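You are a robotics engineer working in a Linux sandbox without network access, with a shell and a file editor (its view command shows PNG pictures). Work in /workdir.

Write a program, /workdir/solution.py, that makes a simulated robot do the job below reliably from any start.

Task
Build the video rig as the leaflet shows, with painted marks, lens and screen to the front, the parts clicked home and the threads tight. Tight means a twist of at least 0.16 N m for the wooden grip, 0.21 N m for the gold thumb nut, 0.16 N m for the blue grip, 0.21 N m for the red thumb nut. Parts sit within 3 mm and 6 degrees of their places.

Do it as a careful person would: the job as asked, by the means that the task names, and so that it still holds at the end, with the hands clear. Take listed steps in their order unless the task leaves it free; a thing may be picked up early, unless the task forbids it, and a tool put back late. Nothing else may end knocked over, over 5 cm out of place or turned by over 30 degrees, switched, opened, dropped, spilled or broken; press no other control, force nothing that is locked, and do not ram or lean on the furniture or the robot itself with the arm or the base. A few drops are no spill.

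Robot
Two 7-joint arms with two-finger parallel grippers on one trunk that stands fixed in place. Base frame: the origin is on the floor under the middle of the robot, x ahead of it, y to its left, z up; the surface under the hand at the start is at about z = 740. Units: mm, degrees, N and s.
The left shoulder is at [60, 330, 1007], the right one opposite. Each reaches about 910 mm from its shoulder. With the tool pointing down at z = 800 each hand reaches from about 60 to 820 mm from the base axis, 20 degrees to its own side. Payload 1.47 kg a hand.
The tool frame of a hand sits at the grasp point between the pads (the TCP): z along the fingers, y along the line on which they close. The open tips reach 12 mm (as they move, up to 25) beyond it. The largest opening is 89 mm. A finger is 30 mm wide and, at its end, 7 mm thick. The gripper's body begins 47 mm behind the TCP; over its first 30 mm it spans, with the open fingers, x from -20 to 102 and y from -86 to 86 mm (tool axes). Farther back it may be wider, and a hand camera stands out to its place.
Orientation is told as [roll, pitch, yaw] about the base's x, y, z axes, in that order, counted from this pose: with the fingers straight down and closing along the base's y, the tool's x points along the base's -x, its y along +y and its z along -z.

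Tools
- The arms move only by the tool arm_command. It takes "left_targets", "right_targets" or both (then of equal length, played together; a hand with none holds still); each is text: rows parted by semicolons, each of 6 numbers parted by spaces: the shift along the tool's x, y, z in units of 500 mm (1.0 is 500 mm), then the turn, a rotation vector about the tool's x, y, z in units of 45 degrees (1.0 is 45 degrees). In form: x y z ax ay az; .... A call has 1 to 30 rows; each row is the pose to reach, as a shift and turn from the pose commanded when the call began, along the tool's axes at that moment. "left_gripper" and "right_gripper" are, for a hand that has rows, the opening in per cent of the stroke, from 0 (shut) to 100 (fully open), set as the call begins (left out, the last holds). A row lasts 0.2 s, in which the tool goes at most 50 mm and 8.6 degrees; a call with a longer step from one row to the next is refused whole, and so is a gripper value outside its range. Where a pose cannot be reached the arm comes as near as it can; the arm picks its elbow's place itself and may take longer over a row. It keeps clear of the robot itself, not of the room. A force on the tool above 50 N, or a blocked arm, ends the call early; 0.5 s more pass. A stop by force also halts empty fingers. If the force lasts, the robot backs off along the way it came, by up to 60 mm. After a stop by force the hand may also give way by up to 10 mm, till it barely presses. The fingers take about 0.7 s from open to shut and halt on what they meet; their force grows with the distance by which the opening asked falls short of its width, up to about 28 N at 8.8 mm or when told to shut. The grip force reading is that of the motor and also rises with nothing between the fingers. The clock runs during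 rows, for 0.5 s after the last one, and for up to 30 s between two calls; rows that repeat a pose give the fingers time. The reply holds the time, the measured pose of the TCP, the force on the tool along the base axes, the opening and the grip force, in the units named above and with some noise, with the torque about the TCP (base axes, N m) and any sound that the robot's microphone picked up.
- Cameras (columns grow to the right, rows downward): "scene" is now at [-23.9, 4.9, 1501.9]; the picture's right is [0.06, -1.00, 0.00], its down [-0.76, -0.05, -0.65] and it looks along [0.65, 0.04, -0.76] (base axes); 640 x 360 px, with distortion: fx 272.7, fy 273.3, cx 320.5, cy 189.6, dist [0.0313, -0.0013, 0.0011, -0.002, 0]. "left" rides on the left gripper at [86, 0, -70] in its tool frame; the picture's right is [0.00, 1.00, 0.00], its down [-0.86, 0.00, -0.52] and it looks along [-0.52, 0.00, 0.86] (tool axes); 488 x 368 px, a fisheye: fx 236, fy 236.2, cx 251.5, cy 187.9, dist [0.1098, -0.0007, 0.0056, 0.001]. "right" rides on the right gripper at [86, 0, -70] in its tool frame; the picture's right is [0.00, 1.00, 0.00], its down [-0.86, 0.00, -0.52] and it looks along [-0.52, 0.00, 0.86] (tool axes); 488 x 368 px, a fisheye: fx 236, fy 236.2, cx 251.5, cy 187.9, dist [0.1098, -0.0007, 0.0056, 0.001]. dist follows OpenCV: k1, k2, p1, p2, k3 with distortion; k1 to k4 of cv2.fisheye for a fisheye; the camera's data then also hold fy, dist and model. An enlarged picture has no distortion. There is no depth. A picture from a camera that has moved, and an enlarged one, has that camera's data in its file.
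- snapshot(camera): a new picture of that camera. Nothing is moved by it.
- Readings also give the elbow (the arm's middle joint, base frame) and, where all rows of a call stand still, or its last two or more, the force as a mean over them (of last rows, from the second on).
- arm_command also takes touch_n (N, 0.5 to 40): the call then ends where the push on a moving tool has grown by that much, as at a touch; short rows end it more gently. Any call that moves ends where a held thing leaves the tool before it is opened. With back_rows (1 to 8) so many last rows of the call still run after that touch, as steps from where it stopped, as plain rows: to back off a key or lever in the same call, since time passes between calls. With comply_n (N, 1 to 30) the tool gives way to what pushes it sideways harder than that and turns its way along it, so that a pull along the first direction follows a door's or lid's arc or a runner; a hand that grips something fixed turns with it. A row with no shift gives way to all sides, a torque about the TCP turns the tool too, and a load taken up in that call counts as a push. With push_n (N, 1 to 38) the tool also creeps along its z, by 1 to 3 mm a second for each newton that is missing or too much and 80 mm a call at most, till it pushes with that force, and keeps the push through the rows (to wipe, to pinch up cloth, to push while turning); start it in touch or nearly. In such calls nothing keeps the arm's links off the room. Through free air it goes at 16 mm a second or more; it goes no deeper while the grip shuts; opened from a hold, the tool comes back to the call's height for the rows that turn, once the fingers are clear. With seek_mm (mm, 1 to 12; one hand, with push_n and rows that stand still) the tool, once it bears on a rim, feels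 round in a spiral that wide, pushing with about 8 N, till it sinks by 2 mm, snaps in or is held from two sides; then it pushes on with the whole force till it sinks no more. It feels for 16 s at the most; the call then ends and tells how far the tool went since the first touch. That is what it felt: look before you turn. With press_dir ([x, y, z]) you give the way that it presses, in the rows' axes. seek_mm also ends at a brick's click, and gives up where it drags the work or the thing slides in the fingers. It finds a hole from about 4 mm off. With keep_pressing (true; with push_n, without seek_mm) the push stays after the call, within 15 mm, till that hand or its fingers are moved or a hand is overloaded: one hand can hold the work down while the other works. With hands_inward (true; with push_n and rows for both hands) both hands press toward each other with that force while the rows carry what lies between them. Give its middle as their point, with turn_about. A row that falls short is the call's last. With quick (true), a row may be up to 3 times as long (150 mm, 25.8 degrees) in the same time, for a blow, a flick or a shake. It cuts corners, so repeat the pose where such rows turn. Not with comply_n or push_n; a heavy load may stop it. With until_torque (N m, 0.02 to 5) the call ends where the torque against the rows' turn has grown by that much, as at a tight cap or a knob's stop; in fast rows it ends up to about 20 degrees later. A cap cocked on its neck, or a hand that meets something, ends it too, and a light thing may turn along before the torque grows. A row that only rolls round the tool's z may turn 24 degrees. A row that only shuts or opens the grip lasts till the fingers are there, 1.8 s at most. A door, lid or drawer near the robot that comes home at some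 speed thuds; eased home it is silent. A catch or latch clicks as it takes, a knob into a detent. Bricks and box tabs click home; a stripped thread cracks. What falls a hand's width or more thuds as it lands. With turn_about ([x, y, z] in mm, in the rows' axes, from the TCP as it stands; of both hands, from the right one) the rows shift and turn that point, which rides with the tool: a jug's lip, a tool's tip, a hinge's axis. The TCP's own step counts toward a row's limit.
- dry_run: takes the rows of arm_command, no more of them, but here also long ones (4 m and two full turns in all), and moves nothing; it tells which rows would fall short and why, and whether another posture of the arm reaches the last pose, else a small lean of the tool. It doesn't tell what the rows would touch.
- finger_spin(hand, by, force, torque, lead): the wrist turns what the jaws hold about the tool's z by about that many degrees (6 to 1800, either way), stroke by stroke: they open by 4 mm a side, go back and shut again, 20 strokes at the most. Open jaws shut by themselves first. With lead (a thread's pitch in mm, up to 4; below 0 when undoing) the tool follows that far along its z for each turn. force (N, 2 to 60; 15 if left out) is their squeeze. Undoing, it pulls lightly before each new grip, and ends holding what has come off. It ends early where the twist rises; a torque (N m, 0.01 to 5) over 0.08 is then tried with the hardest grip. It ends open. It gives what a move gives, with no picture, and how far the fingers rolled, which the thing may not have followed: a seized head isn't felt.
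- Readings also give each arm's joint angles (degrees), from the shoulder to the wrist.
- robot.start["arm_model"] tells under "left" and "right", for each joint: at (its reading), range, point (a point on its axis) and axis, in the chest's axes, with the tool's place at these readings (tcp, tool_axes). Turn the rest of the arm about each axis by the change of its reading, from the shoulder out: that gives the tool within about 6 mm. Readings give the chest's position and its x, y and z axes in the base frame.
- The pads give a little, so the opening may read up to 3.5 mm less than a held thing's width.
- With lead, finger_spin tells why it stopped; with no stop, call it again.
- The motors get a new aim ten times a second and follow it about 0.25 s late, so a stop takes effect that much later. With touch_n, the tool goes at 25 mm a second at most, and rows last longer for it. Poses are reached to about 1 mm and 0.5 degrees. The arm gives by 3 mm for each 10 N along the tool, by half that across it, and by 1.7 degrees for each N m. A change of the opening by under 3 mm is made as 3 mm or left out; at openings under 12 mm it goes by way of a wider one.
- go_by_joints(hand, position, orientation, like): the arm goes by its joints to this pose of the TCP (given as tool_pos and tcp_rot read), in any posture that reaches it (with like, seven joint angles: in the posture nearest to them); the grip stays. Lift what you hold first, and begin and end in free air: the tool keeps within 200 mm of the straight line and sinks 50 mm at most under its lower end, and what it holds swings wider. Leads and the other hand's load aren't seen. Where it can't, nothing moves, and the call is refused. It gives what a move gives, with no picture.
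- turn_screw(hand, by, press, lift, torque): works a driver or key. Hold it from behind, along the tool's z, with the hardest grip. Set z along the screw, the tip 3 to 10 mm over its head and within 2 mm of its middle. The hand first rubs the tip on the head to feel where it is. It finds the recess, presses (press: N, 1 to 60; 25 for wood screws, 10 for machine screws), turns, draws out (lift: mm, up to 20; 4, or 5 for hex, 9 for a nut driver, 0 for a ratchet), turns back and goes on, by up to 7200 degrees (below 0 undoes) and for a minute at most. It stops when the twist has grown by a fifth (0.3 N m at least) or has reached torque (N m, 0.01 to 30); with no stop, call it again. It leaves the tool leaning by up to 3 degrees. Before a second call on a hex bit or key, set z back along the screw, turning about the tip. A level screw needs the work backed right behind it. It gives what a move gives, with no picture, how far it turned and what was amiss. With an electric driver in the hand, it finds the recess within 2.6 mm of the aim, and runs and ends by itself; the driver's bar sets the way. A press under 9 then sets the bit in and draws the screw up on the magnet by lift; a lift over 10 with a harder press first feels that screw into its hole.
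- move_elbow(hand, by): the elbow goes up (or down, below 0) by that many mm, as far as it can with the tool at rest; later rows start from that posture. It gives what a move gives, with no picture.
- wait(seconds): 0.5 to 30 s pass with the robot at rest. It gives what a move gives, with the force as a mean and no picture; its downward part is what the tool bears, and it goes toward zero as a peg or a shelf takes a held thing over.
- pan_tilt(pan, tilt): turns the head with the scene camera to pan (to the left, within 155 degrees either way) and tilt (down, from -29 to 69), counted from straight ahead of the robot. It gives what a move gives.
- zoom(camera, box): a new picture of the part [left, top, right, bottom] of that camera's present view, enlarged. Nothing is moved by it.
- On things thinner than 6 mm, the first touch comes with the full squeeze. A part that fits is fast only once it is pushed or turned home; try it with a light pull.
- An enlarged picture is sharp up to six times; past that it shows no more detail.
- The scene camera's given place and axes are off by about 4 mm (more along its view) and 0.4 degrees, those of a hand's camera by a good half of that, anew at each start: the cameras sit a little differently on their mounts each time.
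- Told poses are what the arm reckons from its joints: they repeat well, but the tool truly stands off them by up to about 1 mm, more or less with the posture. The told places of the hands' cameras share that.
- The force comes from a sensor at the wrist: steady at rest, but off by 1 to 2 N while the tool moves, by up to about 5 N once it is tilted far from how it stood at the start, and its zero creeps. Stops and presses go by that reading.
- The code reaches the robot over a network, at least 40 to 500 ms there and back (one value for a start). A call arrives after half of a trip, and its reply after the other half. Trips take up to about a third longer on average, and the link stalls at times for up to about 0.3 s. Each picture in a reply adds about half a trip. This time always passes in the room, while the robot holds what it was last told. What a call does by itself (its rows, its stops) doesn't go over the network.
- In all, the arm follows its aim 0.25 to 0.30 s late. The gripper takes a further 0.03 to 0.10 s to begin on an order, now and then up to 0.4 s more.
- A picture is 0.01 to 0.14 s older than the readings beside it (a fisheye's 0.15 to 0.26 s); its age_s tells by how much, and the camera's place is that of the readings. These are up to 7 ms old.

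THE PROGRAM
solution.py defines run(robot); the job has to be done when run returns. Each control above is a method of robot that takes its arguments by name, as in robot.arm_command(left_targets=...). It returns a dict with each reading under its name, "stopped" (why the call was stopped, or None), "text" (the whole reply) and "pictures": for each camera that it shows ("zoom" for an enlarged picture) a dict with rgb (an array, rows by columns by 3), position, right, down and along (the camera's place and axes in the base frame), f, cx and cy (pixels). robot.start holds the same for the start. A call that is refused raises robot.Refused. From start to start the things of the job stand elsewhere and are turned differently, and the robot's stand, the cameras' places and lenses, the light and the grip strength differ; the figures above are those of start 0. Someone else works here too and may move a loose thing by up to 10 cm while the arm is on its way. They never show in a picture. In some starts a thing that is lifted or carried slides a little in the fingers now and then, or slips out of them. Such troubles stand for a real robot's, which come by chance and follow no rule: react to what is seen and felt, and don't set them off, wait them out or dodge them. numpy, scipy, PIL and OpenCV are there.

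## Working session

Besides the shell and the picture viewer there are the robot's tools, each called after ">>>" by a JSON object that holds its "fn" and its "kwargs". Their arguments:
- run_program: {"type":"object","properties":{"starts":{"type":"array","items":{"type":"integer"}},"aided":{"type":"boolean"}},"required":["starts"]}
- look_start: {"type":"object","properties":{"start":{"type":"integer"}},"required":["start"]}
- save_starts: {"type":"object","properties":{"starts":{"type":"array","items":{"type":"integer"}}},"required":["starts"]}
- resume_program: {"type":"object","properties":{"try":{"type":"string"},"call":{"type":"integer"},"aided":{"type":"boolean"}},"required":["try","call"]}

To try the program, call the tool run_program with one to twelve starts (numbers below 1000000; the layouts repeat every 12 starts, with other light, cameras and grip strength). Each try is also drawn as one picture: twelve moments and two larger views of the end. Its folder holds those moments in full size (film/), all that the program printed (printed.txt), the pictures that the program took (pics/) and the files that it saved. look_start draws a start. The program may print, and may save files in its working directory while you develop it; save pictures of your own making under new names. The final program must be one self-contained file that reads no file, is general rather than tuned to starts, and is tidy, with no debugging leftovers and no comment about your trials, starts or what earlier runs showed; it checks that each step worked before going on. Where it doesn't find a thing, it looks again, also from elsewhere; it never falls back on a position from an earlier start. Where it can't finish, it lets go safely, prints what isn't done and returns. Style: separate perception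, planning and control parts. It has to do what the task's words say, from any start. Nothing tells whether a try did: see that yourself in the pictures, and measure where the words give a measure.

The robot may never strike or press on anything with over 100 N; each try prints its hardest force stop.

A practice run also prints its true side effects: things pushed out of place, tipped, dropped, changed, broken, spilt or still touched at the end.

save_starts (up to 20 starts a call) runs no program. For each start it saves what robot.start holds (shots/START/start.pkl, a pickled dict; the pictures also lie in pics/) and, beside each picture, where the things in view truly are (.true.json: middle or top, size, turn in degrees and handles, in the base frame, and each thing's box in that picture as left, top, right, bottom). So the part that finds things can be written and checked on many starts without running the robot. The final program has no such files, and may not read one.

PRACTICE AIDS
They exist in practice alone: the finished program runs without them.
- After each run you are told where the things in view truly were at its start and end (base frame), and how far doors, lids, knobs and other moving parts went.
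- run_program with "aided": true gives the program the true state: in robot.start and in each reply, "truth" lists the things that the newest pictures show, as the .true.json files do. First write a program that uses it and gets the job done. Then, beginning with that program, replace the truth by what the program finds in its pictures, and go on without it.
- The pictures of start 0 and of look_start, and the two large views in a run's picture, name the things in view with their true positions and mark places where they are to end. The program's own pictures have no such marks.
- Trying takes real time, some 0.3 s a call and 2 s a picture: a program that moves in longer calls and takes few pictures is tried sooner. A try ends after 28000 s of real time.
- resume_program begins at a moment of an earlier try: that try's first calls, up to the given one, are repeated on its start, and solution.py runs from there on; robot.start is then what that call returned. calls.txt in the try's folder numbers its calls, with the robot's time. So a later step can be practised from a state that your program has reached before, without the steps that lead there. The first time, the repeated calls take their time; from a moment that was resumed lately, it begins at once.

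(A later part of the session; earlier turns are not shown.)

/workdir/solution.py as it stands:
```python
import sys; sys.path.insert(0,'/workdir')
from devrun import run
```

```bash
cd /workdir; cat src/h_job.py; cat devrun.py
```

```text
# ======================================================================================================
# The job
# ======================================================================================================

TABLE_LEVEL = 740.5
BUILD_X = 592.0             # the base plate is drawn this near, so that both arms reach the top of the rig


class Survey:
    """Looks the table over with all three cameras."""

    def __init__(self, arms, eyes):
        self.arms, self.eyes = arms, eyes

    def overview(self, region):
        """Views of a region from the head and from above; the hands begin and end parked."""
        pictures = self.eyes.tiles("scene", region, (TABLE_LEVEL, TABLE_LEVEL + 110), 3, 2)
        for hand in HANDS:
            middle = np.mean(region[1]) + SIDE[hand] * np.ptp(region[1]) / 4
            for x, tilt in ((520, 10), (640, 30)):
                R = rot(-tilt * Y) @ rot(180 * Z) @ DOWN
                self.arms.go_by_joints(hand, pose((x, middle, 1180) - R @ HAND_CAMERA[:3, 3], R))
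                pictures += [self.eyes.picture(hand, np.array([left, 30]), np.array([left + 186, 216])) for left in (70, 247)]
            self.arms.go_by_joints(hand, parked(hand))
        return pictures

    def plate_views(self, plate, ground):
        """Close pictures of the base plate from many sides, by both hands."""
        target, pictures = apply(plate.pose, 12 * Z), []
        for hand in HANDS:
            tools = viewpoints(hand, target, 300, Obstacles(ground, [plate.skin]))
            for tool in sorted(varied(tools[(tools[:, 2, 3] > 935) & (tools[:, 0, 3] < 700)], 4), key=lambda T: posture(hand, T)[1]):
                above = shifted(tool, (-30, 0, 70))
                self.arms.go_by_joints(hand, above)
                self.arms.follow(hand, np.array([*line(above, tool), tool]))
                pictures.append(self.eyes.close_up(hand, target, 135))
                self.arms.move(hand, above)
            self.arms.go_by_joints(hand, parked(hand))
        return pictures

    def first_look(self):
        """Finds the ground, the base plate and the parts, and on the way how the cameras sit."""
        for hand in HANDS:
            self.arms.go_by_joints(hand, parked(hand))
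        self.eyes.face_table()
        pictures = self.overview(((330, 900), (-560, 600)))
        ground = find_ground([Evidence(picture) for picture in pictures], TABLE_LEVEL)
        views = [Evidence(picture, ground) for picture in pictures]
        sighting = find_upright(PLATE, views, ground, [], ((450, 800), (-300, 300)))
        if sighting is None:
            raise Trouble("the base plate is not in view")
        close = [self.eyes.close_up("scene", sighting.thing.middle, 110)] + self.plate_views(sighting.thing, ground)
        pairs = [(picture, plate_in(picture, ground, sighting.thing)) for picture in close]
        pairs = [pair for pair in pairs if pair[1] is not None]
        if len(pairs) < 5:
            raise Trouble("the base plate is not seen well enough")
        where, self.eyes.mounts = calibrate(pairs, TABLE_LEVEL)
        for picture in pictures:
            picture.pose = picture.told @ self.eyes.mounts[picture.camera]
        plate = Thing(PLATE, where)
        ground = find_ground([Evidence(picture) for picture in pictures], where[2, 3] - MAT_THICKNESS)
        scene = Scene(ground, {PLATE: plate}, {}, [], np.zeros((0, 3)), pose((min(BUILD_X, where[0, 3]), *where[1:3, 3])))
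        views = [Evidence(picture, ground, [plate]) for picture in pictures]
        leaflet = find_upright(LEAFLET, views, ground, [plate], ((700, 1000), (-300, 300)))
        if leaflet:
            scene.fixtures.append(leaflet.thing)
            for view in views:
                view.claim(leaflet.thing)
        sides = ground.mat(110)[:, 1]
        found = find_all(KIT, views, ground, scene.things(), ((320, 920), (sides.min(), sides.max())))
        scene.loose = {thing.part: thing for thing in found}
        scene.clutter = find_clutter(views, ground, scene.things(), ((260, 1000), (-800, 800)))
        return scene


class Builder:
    """Puts the parts in, one after the other, checking each step."""

    def __init__(self, arms, eyes, scene):
        self.arms, self.eyes, self.scene = arms, eyes, scene
        self.hands = Hands(arms, scene)
        self.home = scene.rig[PLATE].pose
        self.oriented = set()       # the parts whose marks have been made out
        self.shunned = []           # grasps that failed, as hand and tool pose

    # ---- Looking

    def pictures(self, hand, place, radius):
        return [self.eyes.close_up(camera, place, radius) for camera in (hand, "scene")]

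    def views(self, pictures, part):
        return [Evidence(picture, self.scene.ground, self.scene.things(part)) for picture in pictures]

    def note(self, thing, views):
        """Takes down where a loose part lies and which way it faces."""
        thing, sure = facing(thing, views, self.scene.things(thing.part))
        self.scene.loose[thing.part] = thing
        if sure:
            self.oriented.add(thing.part)
        return thing

    def look_again(self, hand, part):
        """Looks at a loose part from where the hand is; it may have been moved."""
        scene, thing = self.scene, self.scene.loose[part]
        views = self.views(self.pictures(hand, thing.middle, part.shape.radius + 28), part)
        seen = recheck(thing, views, scene.ground, scene.things(part))
        return self.note(seen, views) if seen else self.search(part)

    def look_round(self, place, radius, count):
        """Pictures of a place from the head and from several sides."""
        hand = min(HANDS, key=lambda h: np.linalg.norm(place - shoulder(h)) - 60 * (gap(self.arms.tool(h), parked(h))[0] > 20))
        pictures = []
        for tool in varied(viewpoints(hand, place, 130 + 1.3 * radius, self.scene.obstacles()), count):
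            with suppress(Trouble):
                self.hands.travel(hand, tool, STROKE)
                pictures.append(self.eyes.close_up(hand, place, radius))
        self.hands.park(hand)
        return pictures + [self.eyes.close_up("scene", place, radius)]

    def search(self, part):
        """Finds a part that is not where it was: first round that place, then on the whole table."""
        scene = self.scene
        self.oriented.discard(part)
        lost = scene.loose.pop(part, None)
        for wide in (False, True) if lost else (True,):
            if wide:
                region = (240, 1020), (-780, 780)
                for hand in HANDS:
                    self.hands.park(hand)
                pictures = Survey(self.arms, self.eyes).overview(region)
            else:
                place = np.r_[lost.middle[:2], scene.ground.level + 20]
                region, pictures = around(place, 150), self.look_round(place, 130 + part.shape.radius / 2, 2)
            views = self.views(pictures, part)
            for thing in find_all([part], views, scene.ground, scene.things(), region):
                views = self.views(self.look_round(thing.middle, part.shape.radius + 28, 2), part)
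                seen = recheck(thing, views, scene.ground, scene.things())
                if seen:
                    return self.note(seen, views)
        raise Trouble("it is nowhere to be seen")

    def make_out_mark(self, part):
        """Looks at a part from the sides where its mark may be, till it is sure which way it faces."""
        scene = self.scene
        for twin in part.twins:
            thing = scene.loose[part]
            if part in self.oriented:
                break
            place, normal = apply(thing.pose @ twin, part.mark_place), (thing.pose @ twin)[:3, :3] @ part.mark_normal
            options = []
            for hand in HANDS if normal[2] > -0.3 else ():
                for tool in viewpoints(hand, place, 190, scene.obstacles(), (35, 50, 70)):
                    eye = (tool @ HAND_CAMERA)[:3, 3]
                    options.append((angle(eye - place, normal) + np.linalg.norm(place - shoulder(hand)) / 15, hand, tool, eye))
            for _, hand, tool, eye in sorted(options, key=lambda option: option[0]):
                if angle(eye - place, normal) < 62 and unhidden((place + 2 * normal)[None], eye, scene.things(part))[0]:
                    self.hands.travel(hand, tool, STROKE)
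                    self.look_again(hand, part)
                    break

    def look_in_hand(self, place, radius):
        """Sees how the held part lies in the hand; returns the guess of it and the views."""
        grip, scene = self.hands.grip, self.scene
        tool = self.arms.tool(grip.hand)
        views = [Evidence(picture) for picture in self.pictures(grip.hand, place, radius)]
        guess = fit_in_hand(self.hands.held(), tool, views, scene.things())
        if guess.support > 0.4:
            grip.load.pose = inv(tool) @ guess.pose
        return guess, views

    def find_rig(self, pictures, others=()):
        """Brings the rig's place up to date; if it has been moved, looks for it."""
        scene = self.scene
        if not fit_rig(scene, pictures, [*scene.loose.values(), *others]):
            plate = scene.rig[PLATE]
            pictures = self.eyes.tiles("scene", around(plate.middle, 260), (plate.middle[2], plate.middle[2] + 200), 2, 1)
            views = [Evidence(picture, scene.ground, scene.fixtures) for picture in pictures]
            sighting = find_upright(whole_rig(scene), views, scene.ground, [], around(plate.middle, 120))
            if sighting:
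                scene.move_rig(sighting.thing.pose @ inv(plate.pose))
            raise Trouble("the rig is not where it was")

    # ---- Moving loose parts

    def plan(self, part, stop_on):
        for spread in (11.0, 6.0):
            transfer = Regrasps(self.scene.loose[part], self.scene, self.shunned, spread).first_transfer(stop_on)
            if transfer:
                return transfer
        raise Trouble("no grasp is free")

    def pick_up(self, part, stop_on=None):
        """Takes a part as its next transfer demands, after a fresh look; returns that transfer."""
        scene, hands = self.scene, self.hands
        if part not in scene.loose:
            self.search(part)
        for _ in range(5):
            transfer = self.plan(part, stop_on)
            hand, grasp = transfer.hand, transfer.grasp
            try:
                hands.travel(hand, backed(transfer.source @ grasp.pose, STANDOFF), grasp.width + transfer.spread)
                stand = self.arms.tool(hand)
                sources = self.look_again(hand, part).pose @ part.spins
                source = sources[gap(sources, transfer.source)[1].argmin()]
                tool = source @ grasp.pose
                if (np.less(gap(tool, transfer.source @ grasp.pose), (9, 10)).all() and gap(stand, self.arms.tool(hand))[0] < 1
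                        and np.isfinite(table_cost(scene.obstacles(part), hand, tool, grasp.width, transfer.spread - 2))):
                    hands.take(hand, Thing(part, source), grasp)
                    return transfer
            except Slipped:
                raise
            except Trouble:
                self.shunned.append((hand, transfer.source @ grasp.pose))
                raise
        raise Trouble("it does not lie as it seemed to")

    def put_down(self, target=None):
        """Puts the held part down in this pose, or else wherever that is easiest."""
        hands, scene, grip = self.hands, self.scene, self.hands.grip
        for _ in range(3):
            if target is None or not fits_there(grip, target, scene):
                target = easiest_rest(grip, hands.held(), scene)
            above = shifted(target, 14 * Z)
            hands.travel(grip.hand, above @ inv(grip.load.pose))
            self.look_in_hand(hands.held().middle, grip.load.part.shape.radius + 15)
            if np.less(gap(hands.held().pose, above), (9, 8)).all() and fits_there(grip, target, scene):
                break
        hands.set_down(target)

    def persist(self, step, tries):
        """Repeats a step till it tells that it is done, clearing up after each trouble."""
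        trouble = Trouble("it took too many moves")
        for _ in range(tries):
            try:
                if step():
                    return
            except Trouble as latest:
                trouble = latest
                self.recover()
        raise trouble

    def recover(self):
        """Puts down what is held, and gets the hands into free air."""
        for hand in HANDS:
            if gap(self.arms.tool(hand), parked(hand))[0] > 20:
                grip = self.hands.grip
                if grip is None:
                    self.hands.withdraw(hand)
                    continue
                with suppress(Slipped):
                    self.arms.move(hand, raised(hand, shifted(self.arms.tool(hand), 20 * Z), 0), 7, touch_n=14)
                    self.put_down()

    def clear_away(self, bar_too, *but):
        """Moves the parts that lie where the rig will need the room."""
        def move(part):
            self.put_down(self.pick_up(part, [down for down, topple in part.faces if topple > 10]).target)
            return True

        for thing in list(self.scene.loose.values()):
            if thing.part not in but and in_the_way(thing.skin, self.scene, bar_too).any():
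                self.persist(partial(move, thing.part), 4)

    # ---- Moving the base plate

    def draw_plate_near(self):
        """Takes the base plate by its front frame and slides it to the site."""
        arms, hands, scene = self.arms, self.hands, self.scene
        plate, width = scene.rig[PLATE], 60.4
        if np.less(gap(plate.pose, scene.site), (10, 3)).all():
            return True
        hand = "left" if plate.pose[1, 3] > 0 else "right"
        grasp = upright_tool((FRONT_X, 0, 12 + fingertip(width + 10)), 90 * SIDE[hand])
        hands.travel(hand, backed(plate.pose @ grasp, STANDOFF), width + 10)
        self.find_rig(self.pictures(hand, plate.middle, 130))
        arms.move(hand, backed(plate.pose @ grasp, 7), 20)
        arms.move(hand, backed(plate.pose @ grasp, -4), 1.2, touch_n=3)
        arms.move(hand, backed(arms.tool(hand), fingertip(width) - fingertip(width + 10) + 1.6))
        arms.stay(hand, 1, width - 10)
        if abs(arms.opening(hand) - width) < 4:
            held = inv(arms.tool(hand)) @ plate.pose
            arms.move(hand, scene.site @ inv(held), 6, touch_n=25)
            scene.move_rig(levelled(arms.tool(hand) @ held) @ inv(plate.pose))
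        arms.stay(hand, 1, width + 10)
        hands.withdraw(hand, STANDOFF)
        self.find_rig(self.pictures(hand, plate.middle, 130))
        return np.less(gap(plate.pose, scene.site), (10, 3)).all()

    # ---- Building

    def aim(self, target):
        """Brings the held part over its seat and lines it up by eye; returns the seat."""
        hands, scene, grip = self.hands, self.scene, self.hands.grip
        part = grip.load.part
        parent, hover = PARTS[part.parent], pose((part.entry + HOVER) * Z)
        hands.travel(grip.hand, shifted(target @ hover @ inv(grip.load.pose), 10 * Z))
        for _ in range(4):
            mouth = apply(scene.seat(part), (part.entry + 0.35 * part.shape.high[2]) * Z)
            guess, views = self.look_in_hand(mouth, part.shape.radius + 32)
            pictures = [view.picture for view in views]
            if guess.support < 0.4 or gap(facing(guess.things[0], views, scene.things())[0].pose, guess.pose)[1] > 90:
                raise Trouble("it is not in the hand as it should be")
            self.find_rig(pictures, guess.things)
            seats = fit_pair(guess, scene.rig[parent], pictures, scene.things(parent)) @ part.spins
            seat = seats[gap(seats, guess.pose)[1].argmin()]
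            grip.load.pose = inv(self.arms.tool(grip.hand)) @ guess.pose
            off, turn = gap(guess.pose, seat @ hover)
            if off < 2.5 and turn < 2:
                return seat
            tool = seat @ hover @ inv(grip.load.pose)
            if turn > 25 or not reaches(grip.hand, tool, 2, 160) or scene.obstacles().room(grip.hand, tool, grip.grasp.width) < 1:
                break
            self.arms.follow(grip.hand, np.array([*line(self.arms.tool(grip.hand), tool, 10), tool]))
            hands.check_grip()
        raise Trouble("it cannot be lined up in this grasp")

    def put_in(self, target):
        hands, scene, grip = self.hands, self.scene, self.hands.grip
        part, hand = grip.load.part, grip.hand
        seat = self.aim(target)
        rise = shortfall(scene.obstacles(), hand, seat @ inv(grip.load.pose), grip.grasp.width, part)
        if rise is None:
            raise Trouble("the fingers have no room at the seat")
        clicks = self.arms.clicks
        hands.engage(seat, rise)
        if part.joint == "thread":
            thing, done = hands.screw_on(1.5 * part.tight)
        else:
            if rise == 0:
                self.arms.push(hand, 6)
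                self.arms.push(hand, 1)
            thing, done = hands.let_go(release_spread(grip.grasp.width)), part.joint == "lay" or self.arms.clicks > clicks
        scene.loose[part] = thing
        hands.withdraw(hand)
        if part.joint == "click" and not done:
            hand, tool = plan_press(Thing(part, seat), scene.obstacles(part), [hand, HANDS[1 - HANDS.index(hand)]])
            self.arms.stay(grip.hand, 1, 0)
            hands.travel(hand, shifted(tool, (max(thing.pose[2, 3] - seat[2, 3], 0) + 9) * Z), 0)
            done = hands.press_home(hand, tool)
        if not done:
            raise Trouble("it did not go home")
        del scene.loose[part]
        scene.rig[part] = Thing(part, scene.seat(part))
        return True

    def advance(self, part):
        """Takes a part one transfer further; tells whether it is built in."""
        if part not in self.scene.loose:
            self.search(part)
        self.make_out_mark(part)
        transfer = self.pick_up(part)
        return self.put_in(transfer.target) if transfer.final else self.put_down(transfer.target)

    def build_in(self, part):
        if part.joint == "lay":
            self.clear_away(True, part)
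        self.shunned.clear()
        self.persist(partial(self.advance, part), 8)


def run(robot):
    arms = Arms(robot)
    eyes = Eyes(arms)
    builder = Builder(arms, eyes, Survey(arms, eyes).first_look())
    builder.clear_away(False)
    builder.persist(builder.draw_plate_near, 4)
    for part in KIT:
        builder.build_in(part)
"""dev wrapper: logging, checkpoints, overlays. solution.py = `from devrun import run`"""
import sys,os,pickle,time,traceback,types,io
sys.path.insert(0,'/workdir')
import rig
from rig import *
import dd
CFG={};exec(open('/workdir/dev.cfg').read(),CFG)
LOG=open('log.txt','w',buffering=1)
def f1(v):return '('+' '.join('%.1f'%x for x in np.ravel(v))+')'
class St:n=0;t=0;truth={};builder=None;depth=0;short=[]
def log(*a):print(St.n,*a,file=LOG)
class Proxy:
    def __init__(s,r):s.r=r;s.start=r.start;s.Refused=r.Refused
    def __getattr__(s,name):
        def f(**k):
            try:r=getattr(s.r,name)(**k)
            except s.r.Refused as e:St.n+=1;log('  REFUSED',name,e);raise
            St.n+=1
            for t in r.get('truth',[]) or []:St.truth[t['name']]=t
            if name in('zoom','snapshot'):return r
            St.t=r.get('t',St.t)
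            hs=[h for h in HANDS if h+'_targets' in k or k.get('hand')==h]
            o={a:(round(b,1) if isinstance(b,float) else b) for a,b in k.items() if not a.endswith('targets') and a not in('hand','position','orientation','like','press_dir')}
            keys=('t:','left_','right_','chest','head ')
            ex=[x[:110] for x in r['text'].split('\n') if x and not x.startswith(keys) and 'joints allow' not in x]
            for h in hs:log('  ',h[0],name[:4] if name!='arm_command' else 'r%d'%(k[h+'_targets'].count(';')+1),' '.join('%s=%s'%(a.replace(h+'_',''),b) for a,b in o.items()),f1(r[h+'_tool_pos']),f1(r[h+'_tcp_rot']),'F',f1(r[h+'_contact_force']),'w',r[h+'_gripper_width'],*ex)
            return r
        return f
class Pk(pickle.Pickler):
    def persistent_id(s,o):
        if isinstance(o,Part) and (o.name in PARTS or o is LEAFLET):return o.name
        if isinstance(o,Proxy):return '@robot'
def dump(o,fn):
    with open(fn,'wb') as f:Pk(f).dump(o)
def undump(fn,robot=None):
    class U(pickle.Unpickler):
        def persistent_load(s,n):return robot if n=='@robot' else PARTS.get(n,LEAFLET)
    return U(open(fn,'rb')).load()
def err(t):
    tr=St.truth.get(dd.NM.get(t.part.name,t.part.name))
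    if not tr:return ''
    v=apply(t.pose,t.part.shape.vertices);return 'err'+f1((v.min(0)+v.max(0))/2-tr['centre'])
def desc(t):return '%s %s up%s yaw %.0f %s'%(t.part.name[:6],f1(t.middle),'('+' '.join('%.2f'%x for x in t.pose[2,:3])+')',np.degrees(np.arctan2(-t.pose[0,1],t.pose[1,1])),err(t))
def overlay(tag,pics,things):
    ims=[]
    for p in pics[:4]:
        im=dd.draw(p,things,im=(255*(p.rgb/255.)**.65).astype(np.uint8));im=dd.up(p,im) if p.camera!='scene' else im
        c=np.zeros((488,im.shape[1],3),np.uint8);c[:min(488,im.shape[0])]=im[:488];ims.append(c)
    os.makedirs('ov',exist_ok=True);cv2.imwrite('ov/%04d_%s.jpg'%(St.n,tag),np.hstack(ims)[...,::-1])
def wrap(owner,name,after=None,before=None):
    f=getattr(owner,name)
    def g(*a,**k):
        if before:before(*a,**k)
        t=time.process_time()
        try:r=f(*a,**k)
        except Trouble as e:
            if not getattr(e,'told',0):e.told=1;log('TROUBLE in',name,':',e);St.short.append('%d %s:%s'%(St.n,name,str(e)[:60]))
            raise
        if after:after(r,*a,**k)
        return r
    setattr(owner,name,g)
def keep(tag,*o):
    if CFG.get('keep'):
        os.makedirs('k',exist_ok=True)
        def strip(p):
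            q=copy.copy(p);q.__dict__.pop('smooth',None);return q
        dump([[strip(p) for p in x] if isinstance(x,list) and x and isinstance(x[0],Picture) else x for x in o],'k/%04d_%s.pkl'%(St.n,tag))
def a_recheck(r,thing,views,ground,others):
    pics=[v.picture for v in views]
    log(' recheck',desc(r) if r else 'NONE','moved'+f1(gap(r.pose@r.part.spins@pose(r.part.shape.middle),thing.pose@pose(r.part.shape.middle))[0].min()) if r else '');overlay('look',pics,[r or thing]);keep('look',thing,pics,ground,others)
wrap(rig,'recheck',a_recheck)
def a_facing(r,thing,views,others):
    if thing.part.mark:log(' facing',f1([mark_shown(Thing(thing.part,thing.pose@T),views,others) for T in thing.part.twins]),'sure' if r[1] else 'unsure')
wrap(rig,'facing',a_facing)
def a_inhand(g,thing,tool,views,others):
    a,b=inv(tool)@thing.pose,inv(tool)@g.pose;m=thing.part.shape.middle
    log(' inhand sup %.2f seen %.0f'%(g.support,g.seen),'d',f1(apply(b,m)-apply(a,m)),f1(rotvec(b[:3,:3]@a[:3,:3].T)),'doubt',f1(g.doubt),err(g.things[0]));overlay('hand',[v.picture for v in views],g.things);keep('hand',thing,tool,[v.picture for v in views],others)
wrap(rig,'fit_in_hand',a_inhand)
def a_rig(r,scene,pics,others):log(' rig',r,f1(scene.rig[PLATE].pose[:3,3]),'%.1f'%rotvec(scene.rig[PLATE].pose[:3,:3])[2],err(scene.rig[PLATE]))
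wrap(rig,'fit_rig',a_rig)
def a_pair(r,held,parent,pics,others):
    nom=parent.pose@pose(held.things[0].part.seat);seats=r@held.things[0].part.spins;S=seats[gap(seats,held.pose)[1].argmin()];d=inv(S)@held.pose
    log(' pair seat-nominal',f1((inv(nom)@r)[:3,3]),f1(rotvec((inv(nom)@r)[:3,:3])),'held-seat',f1(held.pose[:3,3]-S[:3,3]),f1(rotvec(held.pose[:3,:3]@S[:3,:3].T)))
    overlay('pair',pics,held.things+[Thing(parent.part,r@inv(pose(held.things[0].part.seat)))])
wrap(rig,'fit_pair',a_pair)
def a_plan(tr,s,part,stop):
    a,b=tr.source@tr.grasp.pose,tr.target@tr.grasp.pose
    log('PLAN',part.name,tr.hand,'xyz'[np.abs(tr.grasp.pose[:3,1]).argmax()],tr.grasp.width,'lean %.0f/%.0f'%(lean(a),lean(b)),'final' if tr.final else 'to '+f1(tr.target[:3,3]),'cost %.1f'%tr.cost,'centre',f1(tr.grasp.centre))
wrap(Builder,'plan',a_plan)
wrap(Hands,'engage',lambda r,s,seat,rise:log(' engaged height %.1f rise %s'%(r,rise)),lambda s,seat,rise:log(' engage seat',f1(seat[:3,3]),'tool',f1((seat@inv(s.grip.load.pose))[:3,3])))
wrap(Hands,'press_home',lambda r,*a:log(' pressed',r),lambda s,h,tool:log(' press at',f1(tool[:3,3])))
for o,ns in((Hands,'travel take set_down screw_on'),(Builder,'search find_rig aim put_in put_down pick_up recover persist')):
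    for n in ns.split():wrap(o,n)
class Stop(BaseException):pass
def check(tag):
    dump((St.builder,St.n),'ck_%s.pkl'%tag);log('CHECKPOINT',tag,'t %.0f cpu %.0f'%(St.t,time.process_time()))
    if tag==CFG.get('until'):raise Stop()
def run(robot):
    px=Proxy(robot);t0=time.time()
    try:
        if CFG.get('resume') and robot.start.get('t',1)!=0:
            b,St.n=undump(CFG['resume'],px);St.builder=b
            for k,v in Builder(b.arms,b.eyes,b.scene).__dict__.items():b.__dict__.setdefault(k,v)
        else:
            arms=Arms(px);eyes=Eyes(arms);St.builder=b=Builder(arms,eyes,Survey(arms,eyes).first_look())
            for t in b.scene.things():log('  found',desc(t))
            check('s')
        if 'script' in CFG:CFG['script'](b,globals())
        else:
            if len(b.scene.rig)==1:b.clear_away(False);b.persist(b.draw_plate_near,4)
            for i,part in enumerate(KIT):
                if part not in b.scene.rig:check('%02d'%i);log('=====',part.name);b.build_in(part)
            check('20')
            if hasattr(b,'finish'):b.finish()
    except Stop:pass
    except Exception:log(traceback.format_exc());print(traceback.format_exc()[-500:])
    print('built',len(St.builder.scene.rig)-1 if St.builder else None,'calls',St.n,'real %.0f'%(time.time()-t0),'; '.join(St.short)[-600:])
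```

```bash
cd /workdir; cat src/c_robot.py src/f_planning.py
```

```text
# ======================================================================================================
# The robot's build
# ======================================================================================================

DOWN = np.diag([-1.0, 1.0, -1.0])       # the tool's axes at roll, pitch and yaw 0
SIDE = {"left": 1, "right": -1}
STROKE = 89.0
ARM_LENGTH, HAND_LENGTH, WRIST_OFFSET = 648.8, 247.0, 76.0
HAND_CAMERA = pose((86, 0, -70), np.array([[0, 1, 0], [-0.8555, 0, -0.5178], [-0.5178, 0, 0.8555]]).T)


def shoulder(hand):
    return np.array([60.0, 330.0 * SIDE[hand], 1007.0])


def upright_tool(position, yaw):
    """The tool pointing straight down."""
    return pose(position, rot(np.multiply.outer(yaw, Z)) @ DOWN)


def lean(T):
    return angle(T[..., :3, 2], -Z)


def posture(hand, T):
    """For tool poses: how much farther the arm could stretch, the roll of its last joint, and its wrist."""
    away = np.einsum("...ji,...j", T[..., :3, :3], T[..., :3, 3] - shoulder(hand))
    radial = np.hypot(away[..., 0], away[..., 1])
    slack = ARM_LENGTH - np.hypot(away[..., 2] - HAND_LENGTH, radial - WRIST_OFFSET)
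    local = -WRIST_OFFSET * unit(away * [1, 1, 0]) - HAND_LENGTH * Z
    wrist = T[..., :3, 3] + np.einsum("...ij,...j", T[..., :3, :3], local)
    return slack, np.degrees(np.arctan2(away[..., 1], away[..., 0])), wrist


def reaches(hand, T, slack=12.0, roll=152.0):
    spare, turn, wrist = posture(hand, T)
    return (spare > slack) & (spare < 400) & (np.abs(turn) < roll) & (wrist[..., 2] > 880) & (lean(T) < 66)


def fingertip(opening):
    """How far the fingertips reach beyond the tool's origin."""
    return 25.3 - 55 * (1 - np.sqrt(1 - ((np.minimum(opening, STROKE) / 2 - 9) / 55) ** 2))


def finger_boxes(opening):
    """The fingers and the palm as boxes (low and high corner) in the half y > 0 of the tool's frame."""
    tip, half, knee = fingertip(opening), opening / 2, 51 + 0.42 * opening
    return np.array([[(-15, half, tip - 40), (15, half + 6.5, tip)],
                     [(-7.5, half, tip - 40), (7.5, half + 12.5, tip - 12)],
                     [(-14, half + 1.5, tip - 60), (14, half + 16, tip - 38)],
                     [(-14, -1, -62), (14, half + 2, tip - 58)],
                     [(-8, half + 12, -90), (8, (half + 16 + knee) / 2, tip - 48)],
                     [(-8, half + 12, -90), (8, knee, -32 - 0.3 * opening)],
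                     [(-22, -1, -150), (22, 52, -45)]])


def hand_boxes(opening):
    """The whole hand with its camera and flange."""
    return np.vstack([finger_boxes(opening),
                      [[(-37, -1, -150), (37, 52, -75)], [(-57, -1, -118), (-30, 22, -80)], [(70, -1, -100), (112, 15, -60)],
                       [(30, -1, -122), (86, 15, -85)], [(-42, -1, -290), (42, 42, -150)]]])


# ======================================================================================================
# Planning: what is known, and how much room there is
# ======================================================================================================

@dataclass
class Scene:
    ground: Ground
    rig: dict                   # the things built in so far, by part; the base plate comes first
    loose: dict                 # the parts that lie about, as far as their places are known
    fixtures: list
    clutter: np.ndarray         # points on stands and unknown things
    site: np.ndarray            # the base plate's pose for the build

    def things(self, *but):
        return [t for t in [*self.rig.values(), *self.loose.values(), *self.fixtures] if t.part not in but]

    def seat(self, part):
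        return self.rig[PARTS[part.parent]].pose @ pose(part.seat)

    def move_rig(self, motion):
        for thing in self.rig.values():
            thing.pose = motion @ thing.pose

    def obstacles(self, *but):
        return Obstacles(self.ground, [self.clutter] + [thing.skin for thing in self.things(*but)])

    def ahead(self, part=None):
        """The scene as it will be when it is this part's turn, or at the end."""
        later = Scene(self.ground, {t.part: Thing(t.part, t.pose) for t in self.rig.values()}, dict(self.loose),
                      self.fixtures, self.clutter, self.site)
        later.move_rig(self.site @ inv(self.rig[PLATE].pose))
        for earlier in itertools.takewhile(lambda other: other is not part, KIT):
            later.rig.setdefault(earlier, Thing(earlier, later.seat(earlier)))
            later.loose.pop(earlier, None)
        return later


@lru_cache(None)
def swept_boxes(width, spread):
    """Middles and half sizes of the boxes that the hand fills while it opens this much from this width."""
    narrow, wide = hand_boxes(width), hand_boxes(min(width + spread, STROKE))
    low, high = np.minimum(narrow[:, 0], wide[:, 0]), np.maximum(narrow[:, 1], wide[:, 1])
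    extra = np.where(np.arange(len(low)) < 2, 0.0, np.where(np.arange(len(low)) < 7, 1.5, 5.0))[:, None]
    return ((low + high) / 2).astype(np.float32), ((high - low) / 2 + extra).astype(np.float32)


def box_gaps(local, middles, halves):
    """The least distance, axis by axis, from points in the tool's frame to the hand's mirrored boxes."""
    x, y, z = local.T[:, :, None]
    return np.maximum(np.maximum(np.abs(x - middles[:, 0]) - halves[:, 0], np.abs(np.abs(y) - middles[:, 1]) - halves[:, 1]),
                      np.abs(z - middles[:, 2]) - halves[:, 2]).min(initial=99.0)


class Obstacles:
    """The ground, and points on everything that stands on it."""

    def __init__(self, ground, clouds):
        points = np.vstack(clouds)
        keys = np.floor(points / 2.5).astype(np.int64) @ [1 << 40, 1 << 20, 1]
        self.ground, self.points = ground, points[np.unique(keys, return_index=True)[1]].astype(np.float32)

    def near(self, place, radius=420.0):
        other = copy.copy(self)
        other.points = self.points[np.linalg.norm(self.points[:, :2] - place[:2], axis=1) < radius]
        return other

    def headroom(self, tool, width, spread):
        """How far the hand is above the ground."""
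        middles, halves = swept_boxes(width, spread)
        points = corners(np.stack([middles - halves, middles + halves], 1)).reshape(-1, 3)
        points = apply(tool, np.vstack([points, points * [1, -1, 1]]))
        return (points[:, 2] - self.ground.height(points)).min()

    def room(self, hand, tool, width, spread=0.0):
        """How far the hand and the forearm are from the things (up to 25 mm)."""
        local = (self.points - tool[:3, 3].astype(np.float32)) @ tool[:3, :3].astype(np.float32)
        local = local[(local[:, 2] < 50) & (np.abs(local[:, 1]) < 115) & (np.abs(local[:, 0] - 27) < 115)]
        room = min(25.0, box_gaps(local, *swept_boxes(width, spread)))
        wrist = posture(hand, tool)[2]
        high = self.points[self.points[:, 2] > wrist[2] - 90] - wrist
        along = unit(shoulder(hand) + 150 * Z - wrist)
        aside = high - np.outer(np.maximum(high @ along, 0), along)
        return min(room, np.linalg.norm(aside, axis=1).min(initial=99.0) - 62)

    def room_for(self, part, T):
        """How far the box round a part is from the things."""
        shape = part.shape
        local = apply(inv(T), self.near(T[:3, 3], 2 * shape.radius + 60).points)
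        return (np.abs(local - shape.middle) - (shape.high - shape.low) / 2).max(1).min(initial=99.0)


# ======================================================================================================
# Planning: paths
# ======================================================================================================

def line(A, B, step=40.0, turn=7.5):
    """Poses on the straight way from A (left out) to B."""
    distance, degrees = gap(A, B)
    count = int(max(1, np.ceil(distance / step), np.ceil(degrees / turn)))
    return between(A, B, np.arange(1, count + 1) / count)


def backed(T, by):
    return T @ pose(-by * Z)


def swing(hand, A, B):
    """The same, turning the way round that the wrist can go; None if the arm cannot follow."""
    tilts = [np.cross(-Z, T[:3, 2]) for T in (A, B)]
    tilts = [unit(tilt) * lean(T) for tilt, T in zip(tilts, (A, B))]
    first, last = (rotvec(rot(-tilt) @ T[:3, :3] @ DOWN)[2] for tilt, T in zip(tilts, (A, B)))
    for yaw in sorted(last - first + np.array([-360, 0, 360]), key=abs)[:2]:
        count = int(max(gap(A, B)[0] / 40, (abs(yaw) + np.linalg.norm(tilts[1] - tilts[0])) / 8)) + 1
        share = np.arange(1, count + 1)[:, None] / count
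        poses = pose(A[:3, 3] + share * (B[:3, 3] - A[:3, 3]),
                     rot(tilts[0] + share * (tilts[1] - tilts[0])) @ rot((first + share * yaw) * Z) @ DOWN)
        rolls = posture(hand, np.vstack([A[None], poses]))[1]
        if reaches(hand, poses, 0, 180).all() and np.abs(np.diff(rolls)).max() < 90:
            return poses
    return None


def raised(hand, T, level):
    """The pose at this height, drawn toward the shoulder as far as the arm's length demands."""
    T = shifted(T, max(0.0, level - T[2, 3]) * Z)
    for _ in range(4):
        T = shifted(T, unit((shoulder(hand) - T[:3, 3]) * [1, 1, 0]) * max(0.0, 6 - posture(hand, T)[0]))
    return T


def route(hand, start, end, obstacles, opening, load=None):
    """The lowest clear way up, across and down, as tool poses; load is a thing in the tool's frame."""
    def room(T):
        free = min(obstacles.room(hand, T, opening), obstacles.headroom(T, opening, 0.0))
        if load is None:
            return free
        held = T @ load.pose
        return min(free, obstacles.room_for(load.part, held), obstacles.ground.clearance(load.part, held) + 5)

    least = [min(room(T), 4.0) - 1.5 for T in (start, end)]
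    for level in np.arange(min(start[2, 3], end[2, 3]), max(1180, start[2, 3] + 1, end[2, 3] + 1), 20):
        up, over = raised(hand, start, level), raised(hand, end, level)
        across = swing(hand, up, over)
        if across is None or any(room(T) < 16 for T in [*across[::-1], up]):
            continue
        halfway = [between(A, B, [0.5])[0] for A, B in zip([up, *across], across)]
        rise, drop = line(start, up, 15), line(over, end, 15)
        if all(room(T) > margin for poses, margin in ((halfway, 14), (rise, least[0]), (drop, least[1])) for T in poses):
            rise = [*line(start, up), up] if gap(start, up)[0] > 1 else []
            drop = [over, *line(over, end, 30)] if gap(over, end)[0] > 1 else []
            return np.array([*rise, *across, *drop])
    raise Trouble("there is no clear way for the hand")


def viewpoints(hand, target, distance, obstacles, elevations=(50, 65, 80, 89)):
    """Tool poses from which the hand's camera sees a point from this far, past the fingers."""
    azimuth, elevation, spin = np.array(list(itertools.product(range(0, 360, 20), elevations, range(0, 360, 30)))).T
    R = rot(np.outer(azimuth, Z)) @ rot(np.outer(elevation - 90, Y)) @ DOWN @ rot(np.outer(spin, Z))
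    tools = pose(target - distance * R[:, :, 2], R @ rot(-12 * X)) @ inv(HAND_CAMERA)
    nearby = obstacles.near(target, distance + 350)
    return np.array([T for T in tools[reaches(hand, tools, 25, 140) & (lean(tools) < 45)]
                     if nearby.headroom(T, STROKE, 0.0) > 22 and nearby.room(hand, T, STROKE) > 22]).reshape(-1, 4, 4)


def varied(tools, count):
    """A few of the poses that differ as much as they can."""
    chosen = [tools[np.argmin(lean(tools))]] if len(tools) else []
    while 0 < len(chosen) < min(count, len(tools)):
        chosen.append(tools[np.argmax(np.min([gap(tools, T)[1] + angle(tools[:, :3, 2], T[:3, 2]) for T in chosen], 0))])
    return chosen


# ======================================================================================================
# Planning: grasps and regrasps
# ======================================================================================================

GRASP = np.dtype([("pose", float, (4, 4)), ("width", float), ("cost", float), ("centre", float, 3), ("twist", float)])
STANDOFF, LIFT, HOVER = 60.0, 28.0, 8.0
REGRASP_COST = 2.5


def pinches(part):
    """Pairs of opposite faces with room for a finger on each: the axis, the width, and points midway between them."""
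    shape = part.shape
    for axis in (0, 2) if part.turns >= 4 else (0, 1, 2):
        closing, counts = np.eye(3)[axis], (shape.high - shape.low) // 3
        scales = [[0.0] if i == axis else shape.middle[i] + 1.5 * np.arange(-counts[i], counts[i] + 1) for i in range(3)]
        cells = np.array(list(itertools.product(*scales)))
        faces = {1: [], -1: []}
        for outward, found in faces.items():
            levels = {round((outward * v[:, axis]).max(), 2) for v, _ in shape.pieces[:shape.solids]}
            for level in sorted(a * outward for a in levels if not any(0 < b - a < 0.7 for b in levels)):
                filled = [shape.distance(cells + (level + step * outward) * closing) < 0 for step in (-0.4, 0.5, 4, 8, 12)]
                if (axis, level) not in part.tender:
                    found.append((level, filled[0] & ~np.any(filled[1:], 0)))
        for (low, near), (high, far) in itertools.product(faces[-1], faces[1]):
            if 1.5 < high - low < 80 and np.sum(near & far) > 24:
                yield closing, round(float(high - low), 1), cells[near & far] + (low + high) / 2 * closing


def grasps_from(part, R, width, cells):
    """Firm grasps on a pair of faces with the tool turned so: for each depth the best and the outermost ones."""
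    mass, weight = part.bulk
    local, skin = cells @ R, (part.shape.skin @ R).astype(np.float32)
    middles, halves = swept_boxes(width + 1, 6.0)
    sides = part.shape.middle @ R[:, 0] + np.clip(part.shape.radius / 7, 4, 7) * np.arange(-9, 10)
    for depth in (6, 9, 13, 19, 28):
        found = []
        for side in sides:
            band = local[np.abs(local[:, 0] - side) < 14]
            tip = band[:, 2].min(initial=np.inf) + depth
            contact = band[band[:, 2] < tip - 1]
            if len(contact) < 12 or tip > band[:, 2].max() + 4:
                continue
            centre, twist = contact.mean(0), 36 * np.sqrt(contact.var(0).sum())
            strain = weight * np.linalg.norm((centre - mass @ R)[::2]) / twist
            cost = 3 * strain + 110 / twist + 1.5 / (tip - centre[2]) + 6 / len(contact) + ((centre[0] - side) / 12) ** 2
            origin = np.float32([side, centre[1], tip - fingertip(width)])
            if strain < 0.5 and cost < 2.6 and box_gaps(skin - origin, middles, halves + np.float32([2, 0, 2])) > 0:
                found.append((pose(R @ origin, R), width, cost, R @ centre, twist))
        if found:
            costs = np.array([grasp[2] for grasp in found])
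            good = np.nonzero(costs < costs.min() + 0.6)[0]
            yield from (found[i] for i in sorted({good[0], costs.argmin(), good[-1]}))


@lru_cache(None)
def grasps_of(part):
    """Records of: the tool's pose in the part's frame, the width, a cost, the contact's middle, the twist that it bears."""
    found = []
    for (closing, width, cells), turn in itertools.product(pinches(part), range(0, 360, 15)):
        ahead = rot(turn * closing) @ np.roll(closing, 1)
        found += grasps_from(part, np.c_[np.cross(closing, ahead), closing, ahead], width, cells)
    found += [(T @ pose(R=rot(180 * Z)), *rest) for T, *rest in found]
    return np.array(found, GRASP).view(np.recarray)


def hold_costs(part, T, grasps, floor, rise=LIFT, easy_lean=45.0):
    """For each spin of a part in this pose, each hand and each grasp: what the posture costs; inf if it is impossible."""
    poses = T @ part.spins
    costs = np.full((len(poses), 2, len(grasps)), np.inf, np.float32)
    spin, index = np.nonzero(poses[:, 2, :3] @ grasps.pose[:, :3, 2].T < -0.48)
    tools = poses[spin] @ grasps.pose[index]
    keep = tools[:, 2, 3] + fingertip(grasps.width[index]) * tools[:, 2, 2] - 15 * np.abs(tools[:, 2, 0]) > floor
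    spin, index, tools = spin[keep], index[keep], tools[keep]
    for h, hand in enumerate(HANDS):
        slack, roll, _ = posture(hand, tools)
        cost = grasps.cost[index] / 2 + (lean(tools) / easy_lean) ** 2.5 + 4 / np.maximum(slack, 4) + 0.4 * (roll / 150) ** 4
        usable = reaches(hand, tools) & reaches(hand, shifted(tools, rise * Z), 4)
        costs[spin, h, index] = np.where(usable, cost, np.inf)
    return costs


def table_cost(obstacles, hand, tool, width, spread):
    """What the lack of room costs at a pose for picking up or putting down."""
    if obstacles.headroom(tool, width, spread) < 1.2 or not reaches(hand, backed(tool, STANDOFF), 2, 158):
        return np.inf
    room = min(obstacles.room(hand, tool, width, spread), obstacles.room(hand, backed(tool, 25), width, spread))
    return 2 / room if room > 1 else np.inf


def release_spread(width):
    return max(6.0, 12.5 - width)


def shortfall(obstacles, hand, tool, width, part):
    """How far above its seat the hand has to let go of a part; None if the part would not be safely in by then."""
    for rise in (0, 2, 5, 9, 14, 20, 26):
        if rise <= max(0, part.entry - 12) and obstacles.room(hand, shifted(tool, rise * Z), width, release_spread(width)) > 1.2:
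            return rise
    return None


def seat_cost(obstacles, hand, tool, grasp, part):
    rise = shortfall(obstacles, hand, tool, grasp.width, part)
    return np.inf if rise is None else rise / 25 + np.linalg.norm(grasp.centre[:2]) / 60


def seat_costs(part, seat, grasps):
    """Like hold_costs, for putting the part into its seat; a thread needs the tool on its axis, with room to turn."""
    costs = hold_costs(part, seat, grasps, 0.0, part.entry + HOVER + 12, 28.0)
    if part.joint == "thread":
        along_axis = (lean(grasps.pose) < 1) & (np.linalg.norm(grasps.pose[:, :2, 3], axis=1) < 1) & (grasps.width > 26)
        for h, hand in enumerate(HANDS):
            roll = posture(hand, (seat @ part.spins)[:, None] @ grasps.pose)[1]
            costs[:, h][~along_axis | (np.abs(roll - 105) > 20)] = np.inf
    return costs


def in_the_way(points, scene, bar_too, margin=0.0):
    """Which points lie where the base plate slides or the hands work round the rig."""
    x, y, _ = np.moveaxis(apply(inv(scene.site), points), -1, 0)
    y = np.abs(y) - margin
    return (x > -140 - margin) & (y < 128) | bar_too & (np.abs(x - STUD_X) < 62 + margin) & (y < 215)


def rests(part, scene, faces, wanted):
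    """Poses in which a part could be put down on free, even ground, clear of the rig, near the wanted places."""
    ground, shape = scene.ground, part.shape
    taken = cKDTree(scene.obstacles(part).points[::3, :2])
    grid = np.array(list(itertools.product(range(320, 740, 15), range(-540, 600, 15), [0.0])))
    half = min(np.sort(shape.high - shape.low)[1] / 2 + 6, 45)
    free = taken.query(grid[:, :2], distance_upper_bound=120)[0].clip(0, 120)
    usable = (free > half + 16) & (np.abs(ground.inside_mat(grid)) > half) & ~in_the_way(grid, scene, True, half)
    yaws = [np.arange(0, 360 / part.turns if abs(down[2]) > 0.99 else 360, 30) for down in faces]
    R = np.vstack([rot(np.outer(yaw, Z)) @ rot(aligning(down, -Z)) for yaw, down in zip(yaws, faces)])
    found = {}
    for place in wanted:
        remoteness = np.linalg.norm(grid[:, :2] - place[:2], axis=1) - 3 * free
        for spot in np.nonzero(usable)[0][np.argsort(remoteness[usable])][:400:3]:
            poses = ground.settled(part, pose(grid[spot] - R @ shape.middle, R))
            points = apply(poses, feet(part))
            inside = ground.inside_mat(points)
            good = ((inside.min(1) > 4) | (inside.max(1) < -4)) & (points[..., 0].min(1) > 285)
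            good &= ~in_the_way(points, scene, True).any(1)
            good[good] = np.isinf(taken.query(points[good][..., :2], distance_upper_bound=20)[0]).all(1)
            if good.any():
                found[spot] = poses[good]
                break
    return [T for poses in found.values() for T in poses]


@dataclass
class Transfer:
    """One grasp, and the poses of the part from which and to which it leads."""
    hand: str
    grasp: np.record
    spread: float
    source: np.ndarray
    target: np.ndarray
    final: bool
    cost: float


def cheapest_chain(costs, least_stops):
    """From costs by site, hand and grasp (site 0 is the start, 1 the seat, the others are stops on the table):
    the site, hand and grasp at each picking up and putting down, and the sum."""
    onward, values = [costs[1]], []
    for _ in range(3 if len(costs) > 2 else 0):
        values.append((costs[2:] + onward[-1]).min((1, 2)))
        onward.append((costs[2:] + values[-1][:, None, None]).min(0) + REGRASP_COST)
    totals = [(costs[0] + cost).min() if stops >= least_stops else np.inf for stops, cost in enumerate(onward)]
    chain, site = [], 0
    for stops in range(np.argmin(totals), -1, -1) if np.isfinite(min(totals)) else ():
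        hold = np.unravel_index(np.argmin(costs[site] + onward[stops]), costs[1].shape)
        chain.append((site, *hold))
        site = 2 + np.argmin(costs[(slice(2, None), *hold)] + values[stops - 1]) if stops else 1
        chain.append((site, *hold))
    return chain, min(totals)


class Regrasps:
    """Plans a part's way to its seat, with stops on the table if need be; room is checked only where it matters."""

    def __init__(self, thing, scene, shunned=(), spread=11.0):
        self.part, self.scene, self.shunned, self.spread = thing.part, scene, shunned, spread
        self.grasps, later = grasps_of(self.part), scene.ahead(self.part)
        self.sites = [thing.pose, later.seat(self.part)]
        self.costs = [hold_costs(self.part, thing.pose, self.grasps, scene.ground.level),
                      seat_costs(self.part, self.sites[1], self.grasps)]
        self.obstacles, self.at_seat = scene.obstacles(self.part), later.obstacles(self.part)
        self.checked = set()

    def check(self, site, spin, h, index):
        """Adds the cost of the room there, for this grasp and for those that differ from it only by a shift."""
        part, grasps, hand = self.part, self.grasps, HANDS[h]
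        obstacles = (self.at_seat if site == 1 else self.obstacles).near(self.sites[site][:3, 3], 330)
        alike = (grasps.width == grasps.width[index]) & (gap(grasps.pose, grasps.pose[index])[1] < 1)
        for i in np.nonzero(alike & np.isfinite(self.costs[site][spin, h]))[0]:
            tool = self.sites[site] @ part.spins[spin] @ grasps.pose[i]
            cost = (seat_cost(obstacles, hand, tool, grasps[i], part) if site == 1
                    else table_cost(obstacles, hand, tool, grasps.width[i], self.spread))
            failures = sum(other == hand and np.less(gap(tool, T), (10, 20)).all() for other, T in self.shunned)
            self.costs[site][spin, h, i] += cost + 2 * failures
            self.checked.add((site, spin, h, i))

    def search(self, least_stops):
        least = np.array([cost.min(0) for cost in self.costs])
        for _ in range(300):
            chain, total = cheapest_chain(least, least_stops)
            holds = [(site, self.costs[site][:, h, index].argmin(), h, index) for site, h, index in chain]
            if self.checked.issuperset(holds):
                break
            for hold in holds:
                if hold not in self.checked:
                    self.check(*hold)
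                    least[hold[0]] = self.costs[hold[0]].min(0)
        if not holds or not self.checked.issuperset(holds[:2]):
            return None
        source, target = (self.sites[site] @ self.part.spins[spin] for site, spin, _, _ in holds[:2])
        return Transfer(HANDS[holds[0][2]], self.grasps[holds[0][3]], self.spread, source, target, len(holds) == 2, total)

    def first_transfer(self, stop_on=None):
        """The next transfer, or None. With stop_on, the part is first put down on one of these faces."""
        direct = None if stop_on else self.search(0)
        if direct and direct.cost < REGRASP_COST + 2 + self.costs[1].min():
            return direct
        part, ground, here = self.part, self.scene.ground, self.sites[0][:3, 3]
        faces = stop_on or [down for down, topple in part.faces if topple > 10]
        for T in rests(part, self.scene, faces, (here, 410 * X, 470 * X + np.sign(here[1]) * 280 * Y)):
            self.sites.append(T)
            self.costs.append(hold_costs(part, T, self.grasps, ground.height(T[:3, 3])))
        return self.search(1 if stop_on else 0) or direct


def rest_cost(grip, T, obstacles):
    """What it costs to put a held part down in this pose."""
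    tool = T @ inv(grip.load.pose)
    if not (reaches(grip.hand, tool, 8, 157) and reaches(grip.hand, shifted(tool, 15 * Z), 2, 157)):
        return np.inf
    return (lean(tool) / 45) ** 2 + table_cost(obstacles, grip.hand, tool, grip.grasp.width, 11.0)


def fits_there(grip, T, scene):
    return np.isfinite(rest_cost(grip, T, scene.obstacles()))


def easiest_rest(grip, held, scene):
    """Where to put down a held part that cannot go where it was meant to; at worst, it is set down as it hangs."""
    part, obstacles = held.part, scene.obstacles()
    steady = [down for down, topple in part.faces if topple > 10]
    for faces in steady, [-held.pose[2, :3]]:
        places = rests(part, scene, faces, (held.middle, shoulder(grip.hand) * [7, 0.6, 0]))
        poses = [T @ spin for T in places for spin in part.spins[::max(1, part.turns // 8)]]
        poses.sort(key=lambda T: gap(T, held.pose)[0] / 4 + gap(T, held.pose)[1] + 2 * lean(T @ inv(grip.load.pose)))
        for T in poses:
            if np.isfinite(rest_cost(grip, T, obstacles)):
                return T
    raise Trouble("there is no place to put it down")


def plan_press(thing, obstacles, hands):
    """The hand and the tool's pose in which shut fingertips touch a part's top where it is pressed home."""
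    point, own, options = apply(thing.pose, thing.part.press), Obstacles(obstacles.ground, [thing.skin]), []
    for hand, yaw, tilt, aside in itertools.product(hands, range(0, 360, 15), (0, 10, -10, 20, -20), (0, 5, -5, 10, -10)):
        R = thing.pose[:3, :3] @ rot(yaw * Z) @ DOWN @ rot(tilt * X)
        tool = pose(point - R @ [aside, 6.5 * np.sign(-R[2, 1]) * bool(tilt), fingertip(0)], R)
        slack, roll, _ = posture(hand, shifted(tool, 12 * Z))
        if reaches(hand, shifted(tool, 12 * Z), 8):
            cost = (2 * np.sin(np.radians(yaw)) ** 2 + (tilt / 15) ** 2 + (aside / 8) ** 2 + 6 / slack + 0.4 * (roll / 150) ** 4
                    + 0.8 * hands.index(hand))
            options.append((cost, hand, tool))
    obstacles = obstacles.near(point, 300)
    for _, hand, tool in sorted(options, key=lambda option: option[0]):
        if obstacles.room(hand, tool, 0.0) > 1.5 and own.room(hand, shifted(tool, 3 * Z), 0.0) > 1.5:
            return hand, tool
    raise Trouble("there is no room to press it home")
```

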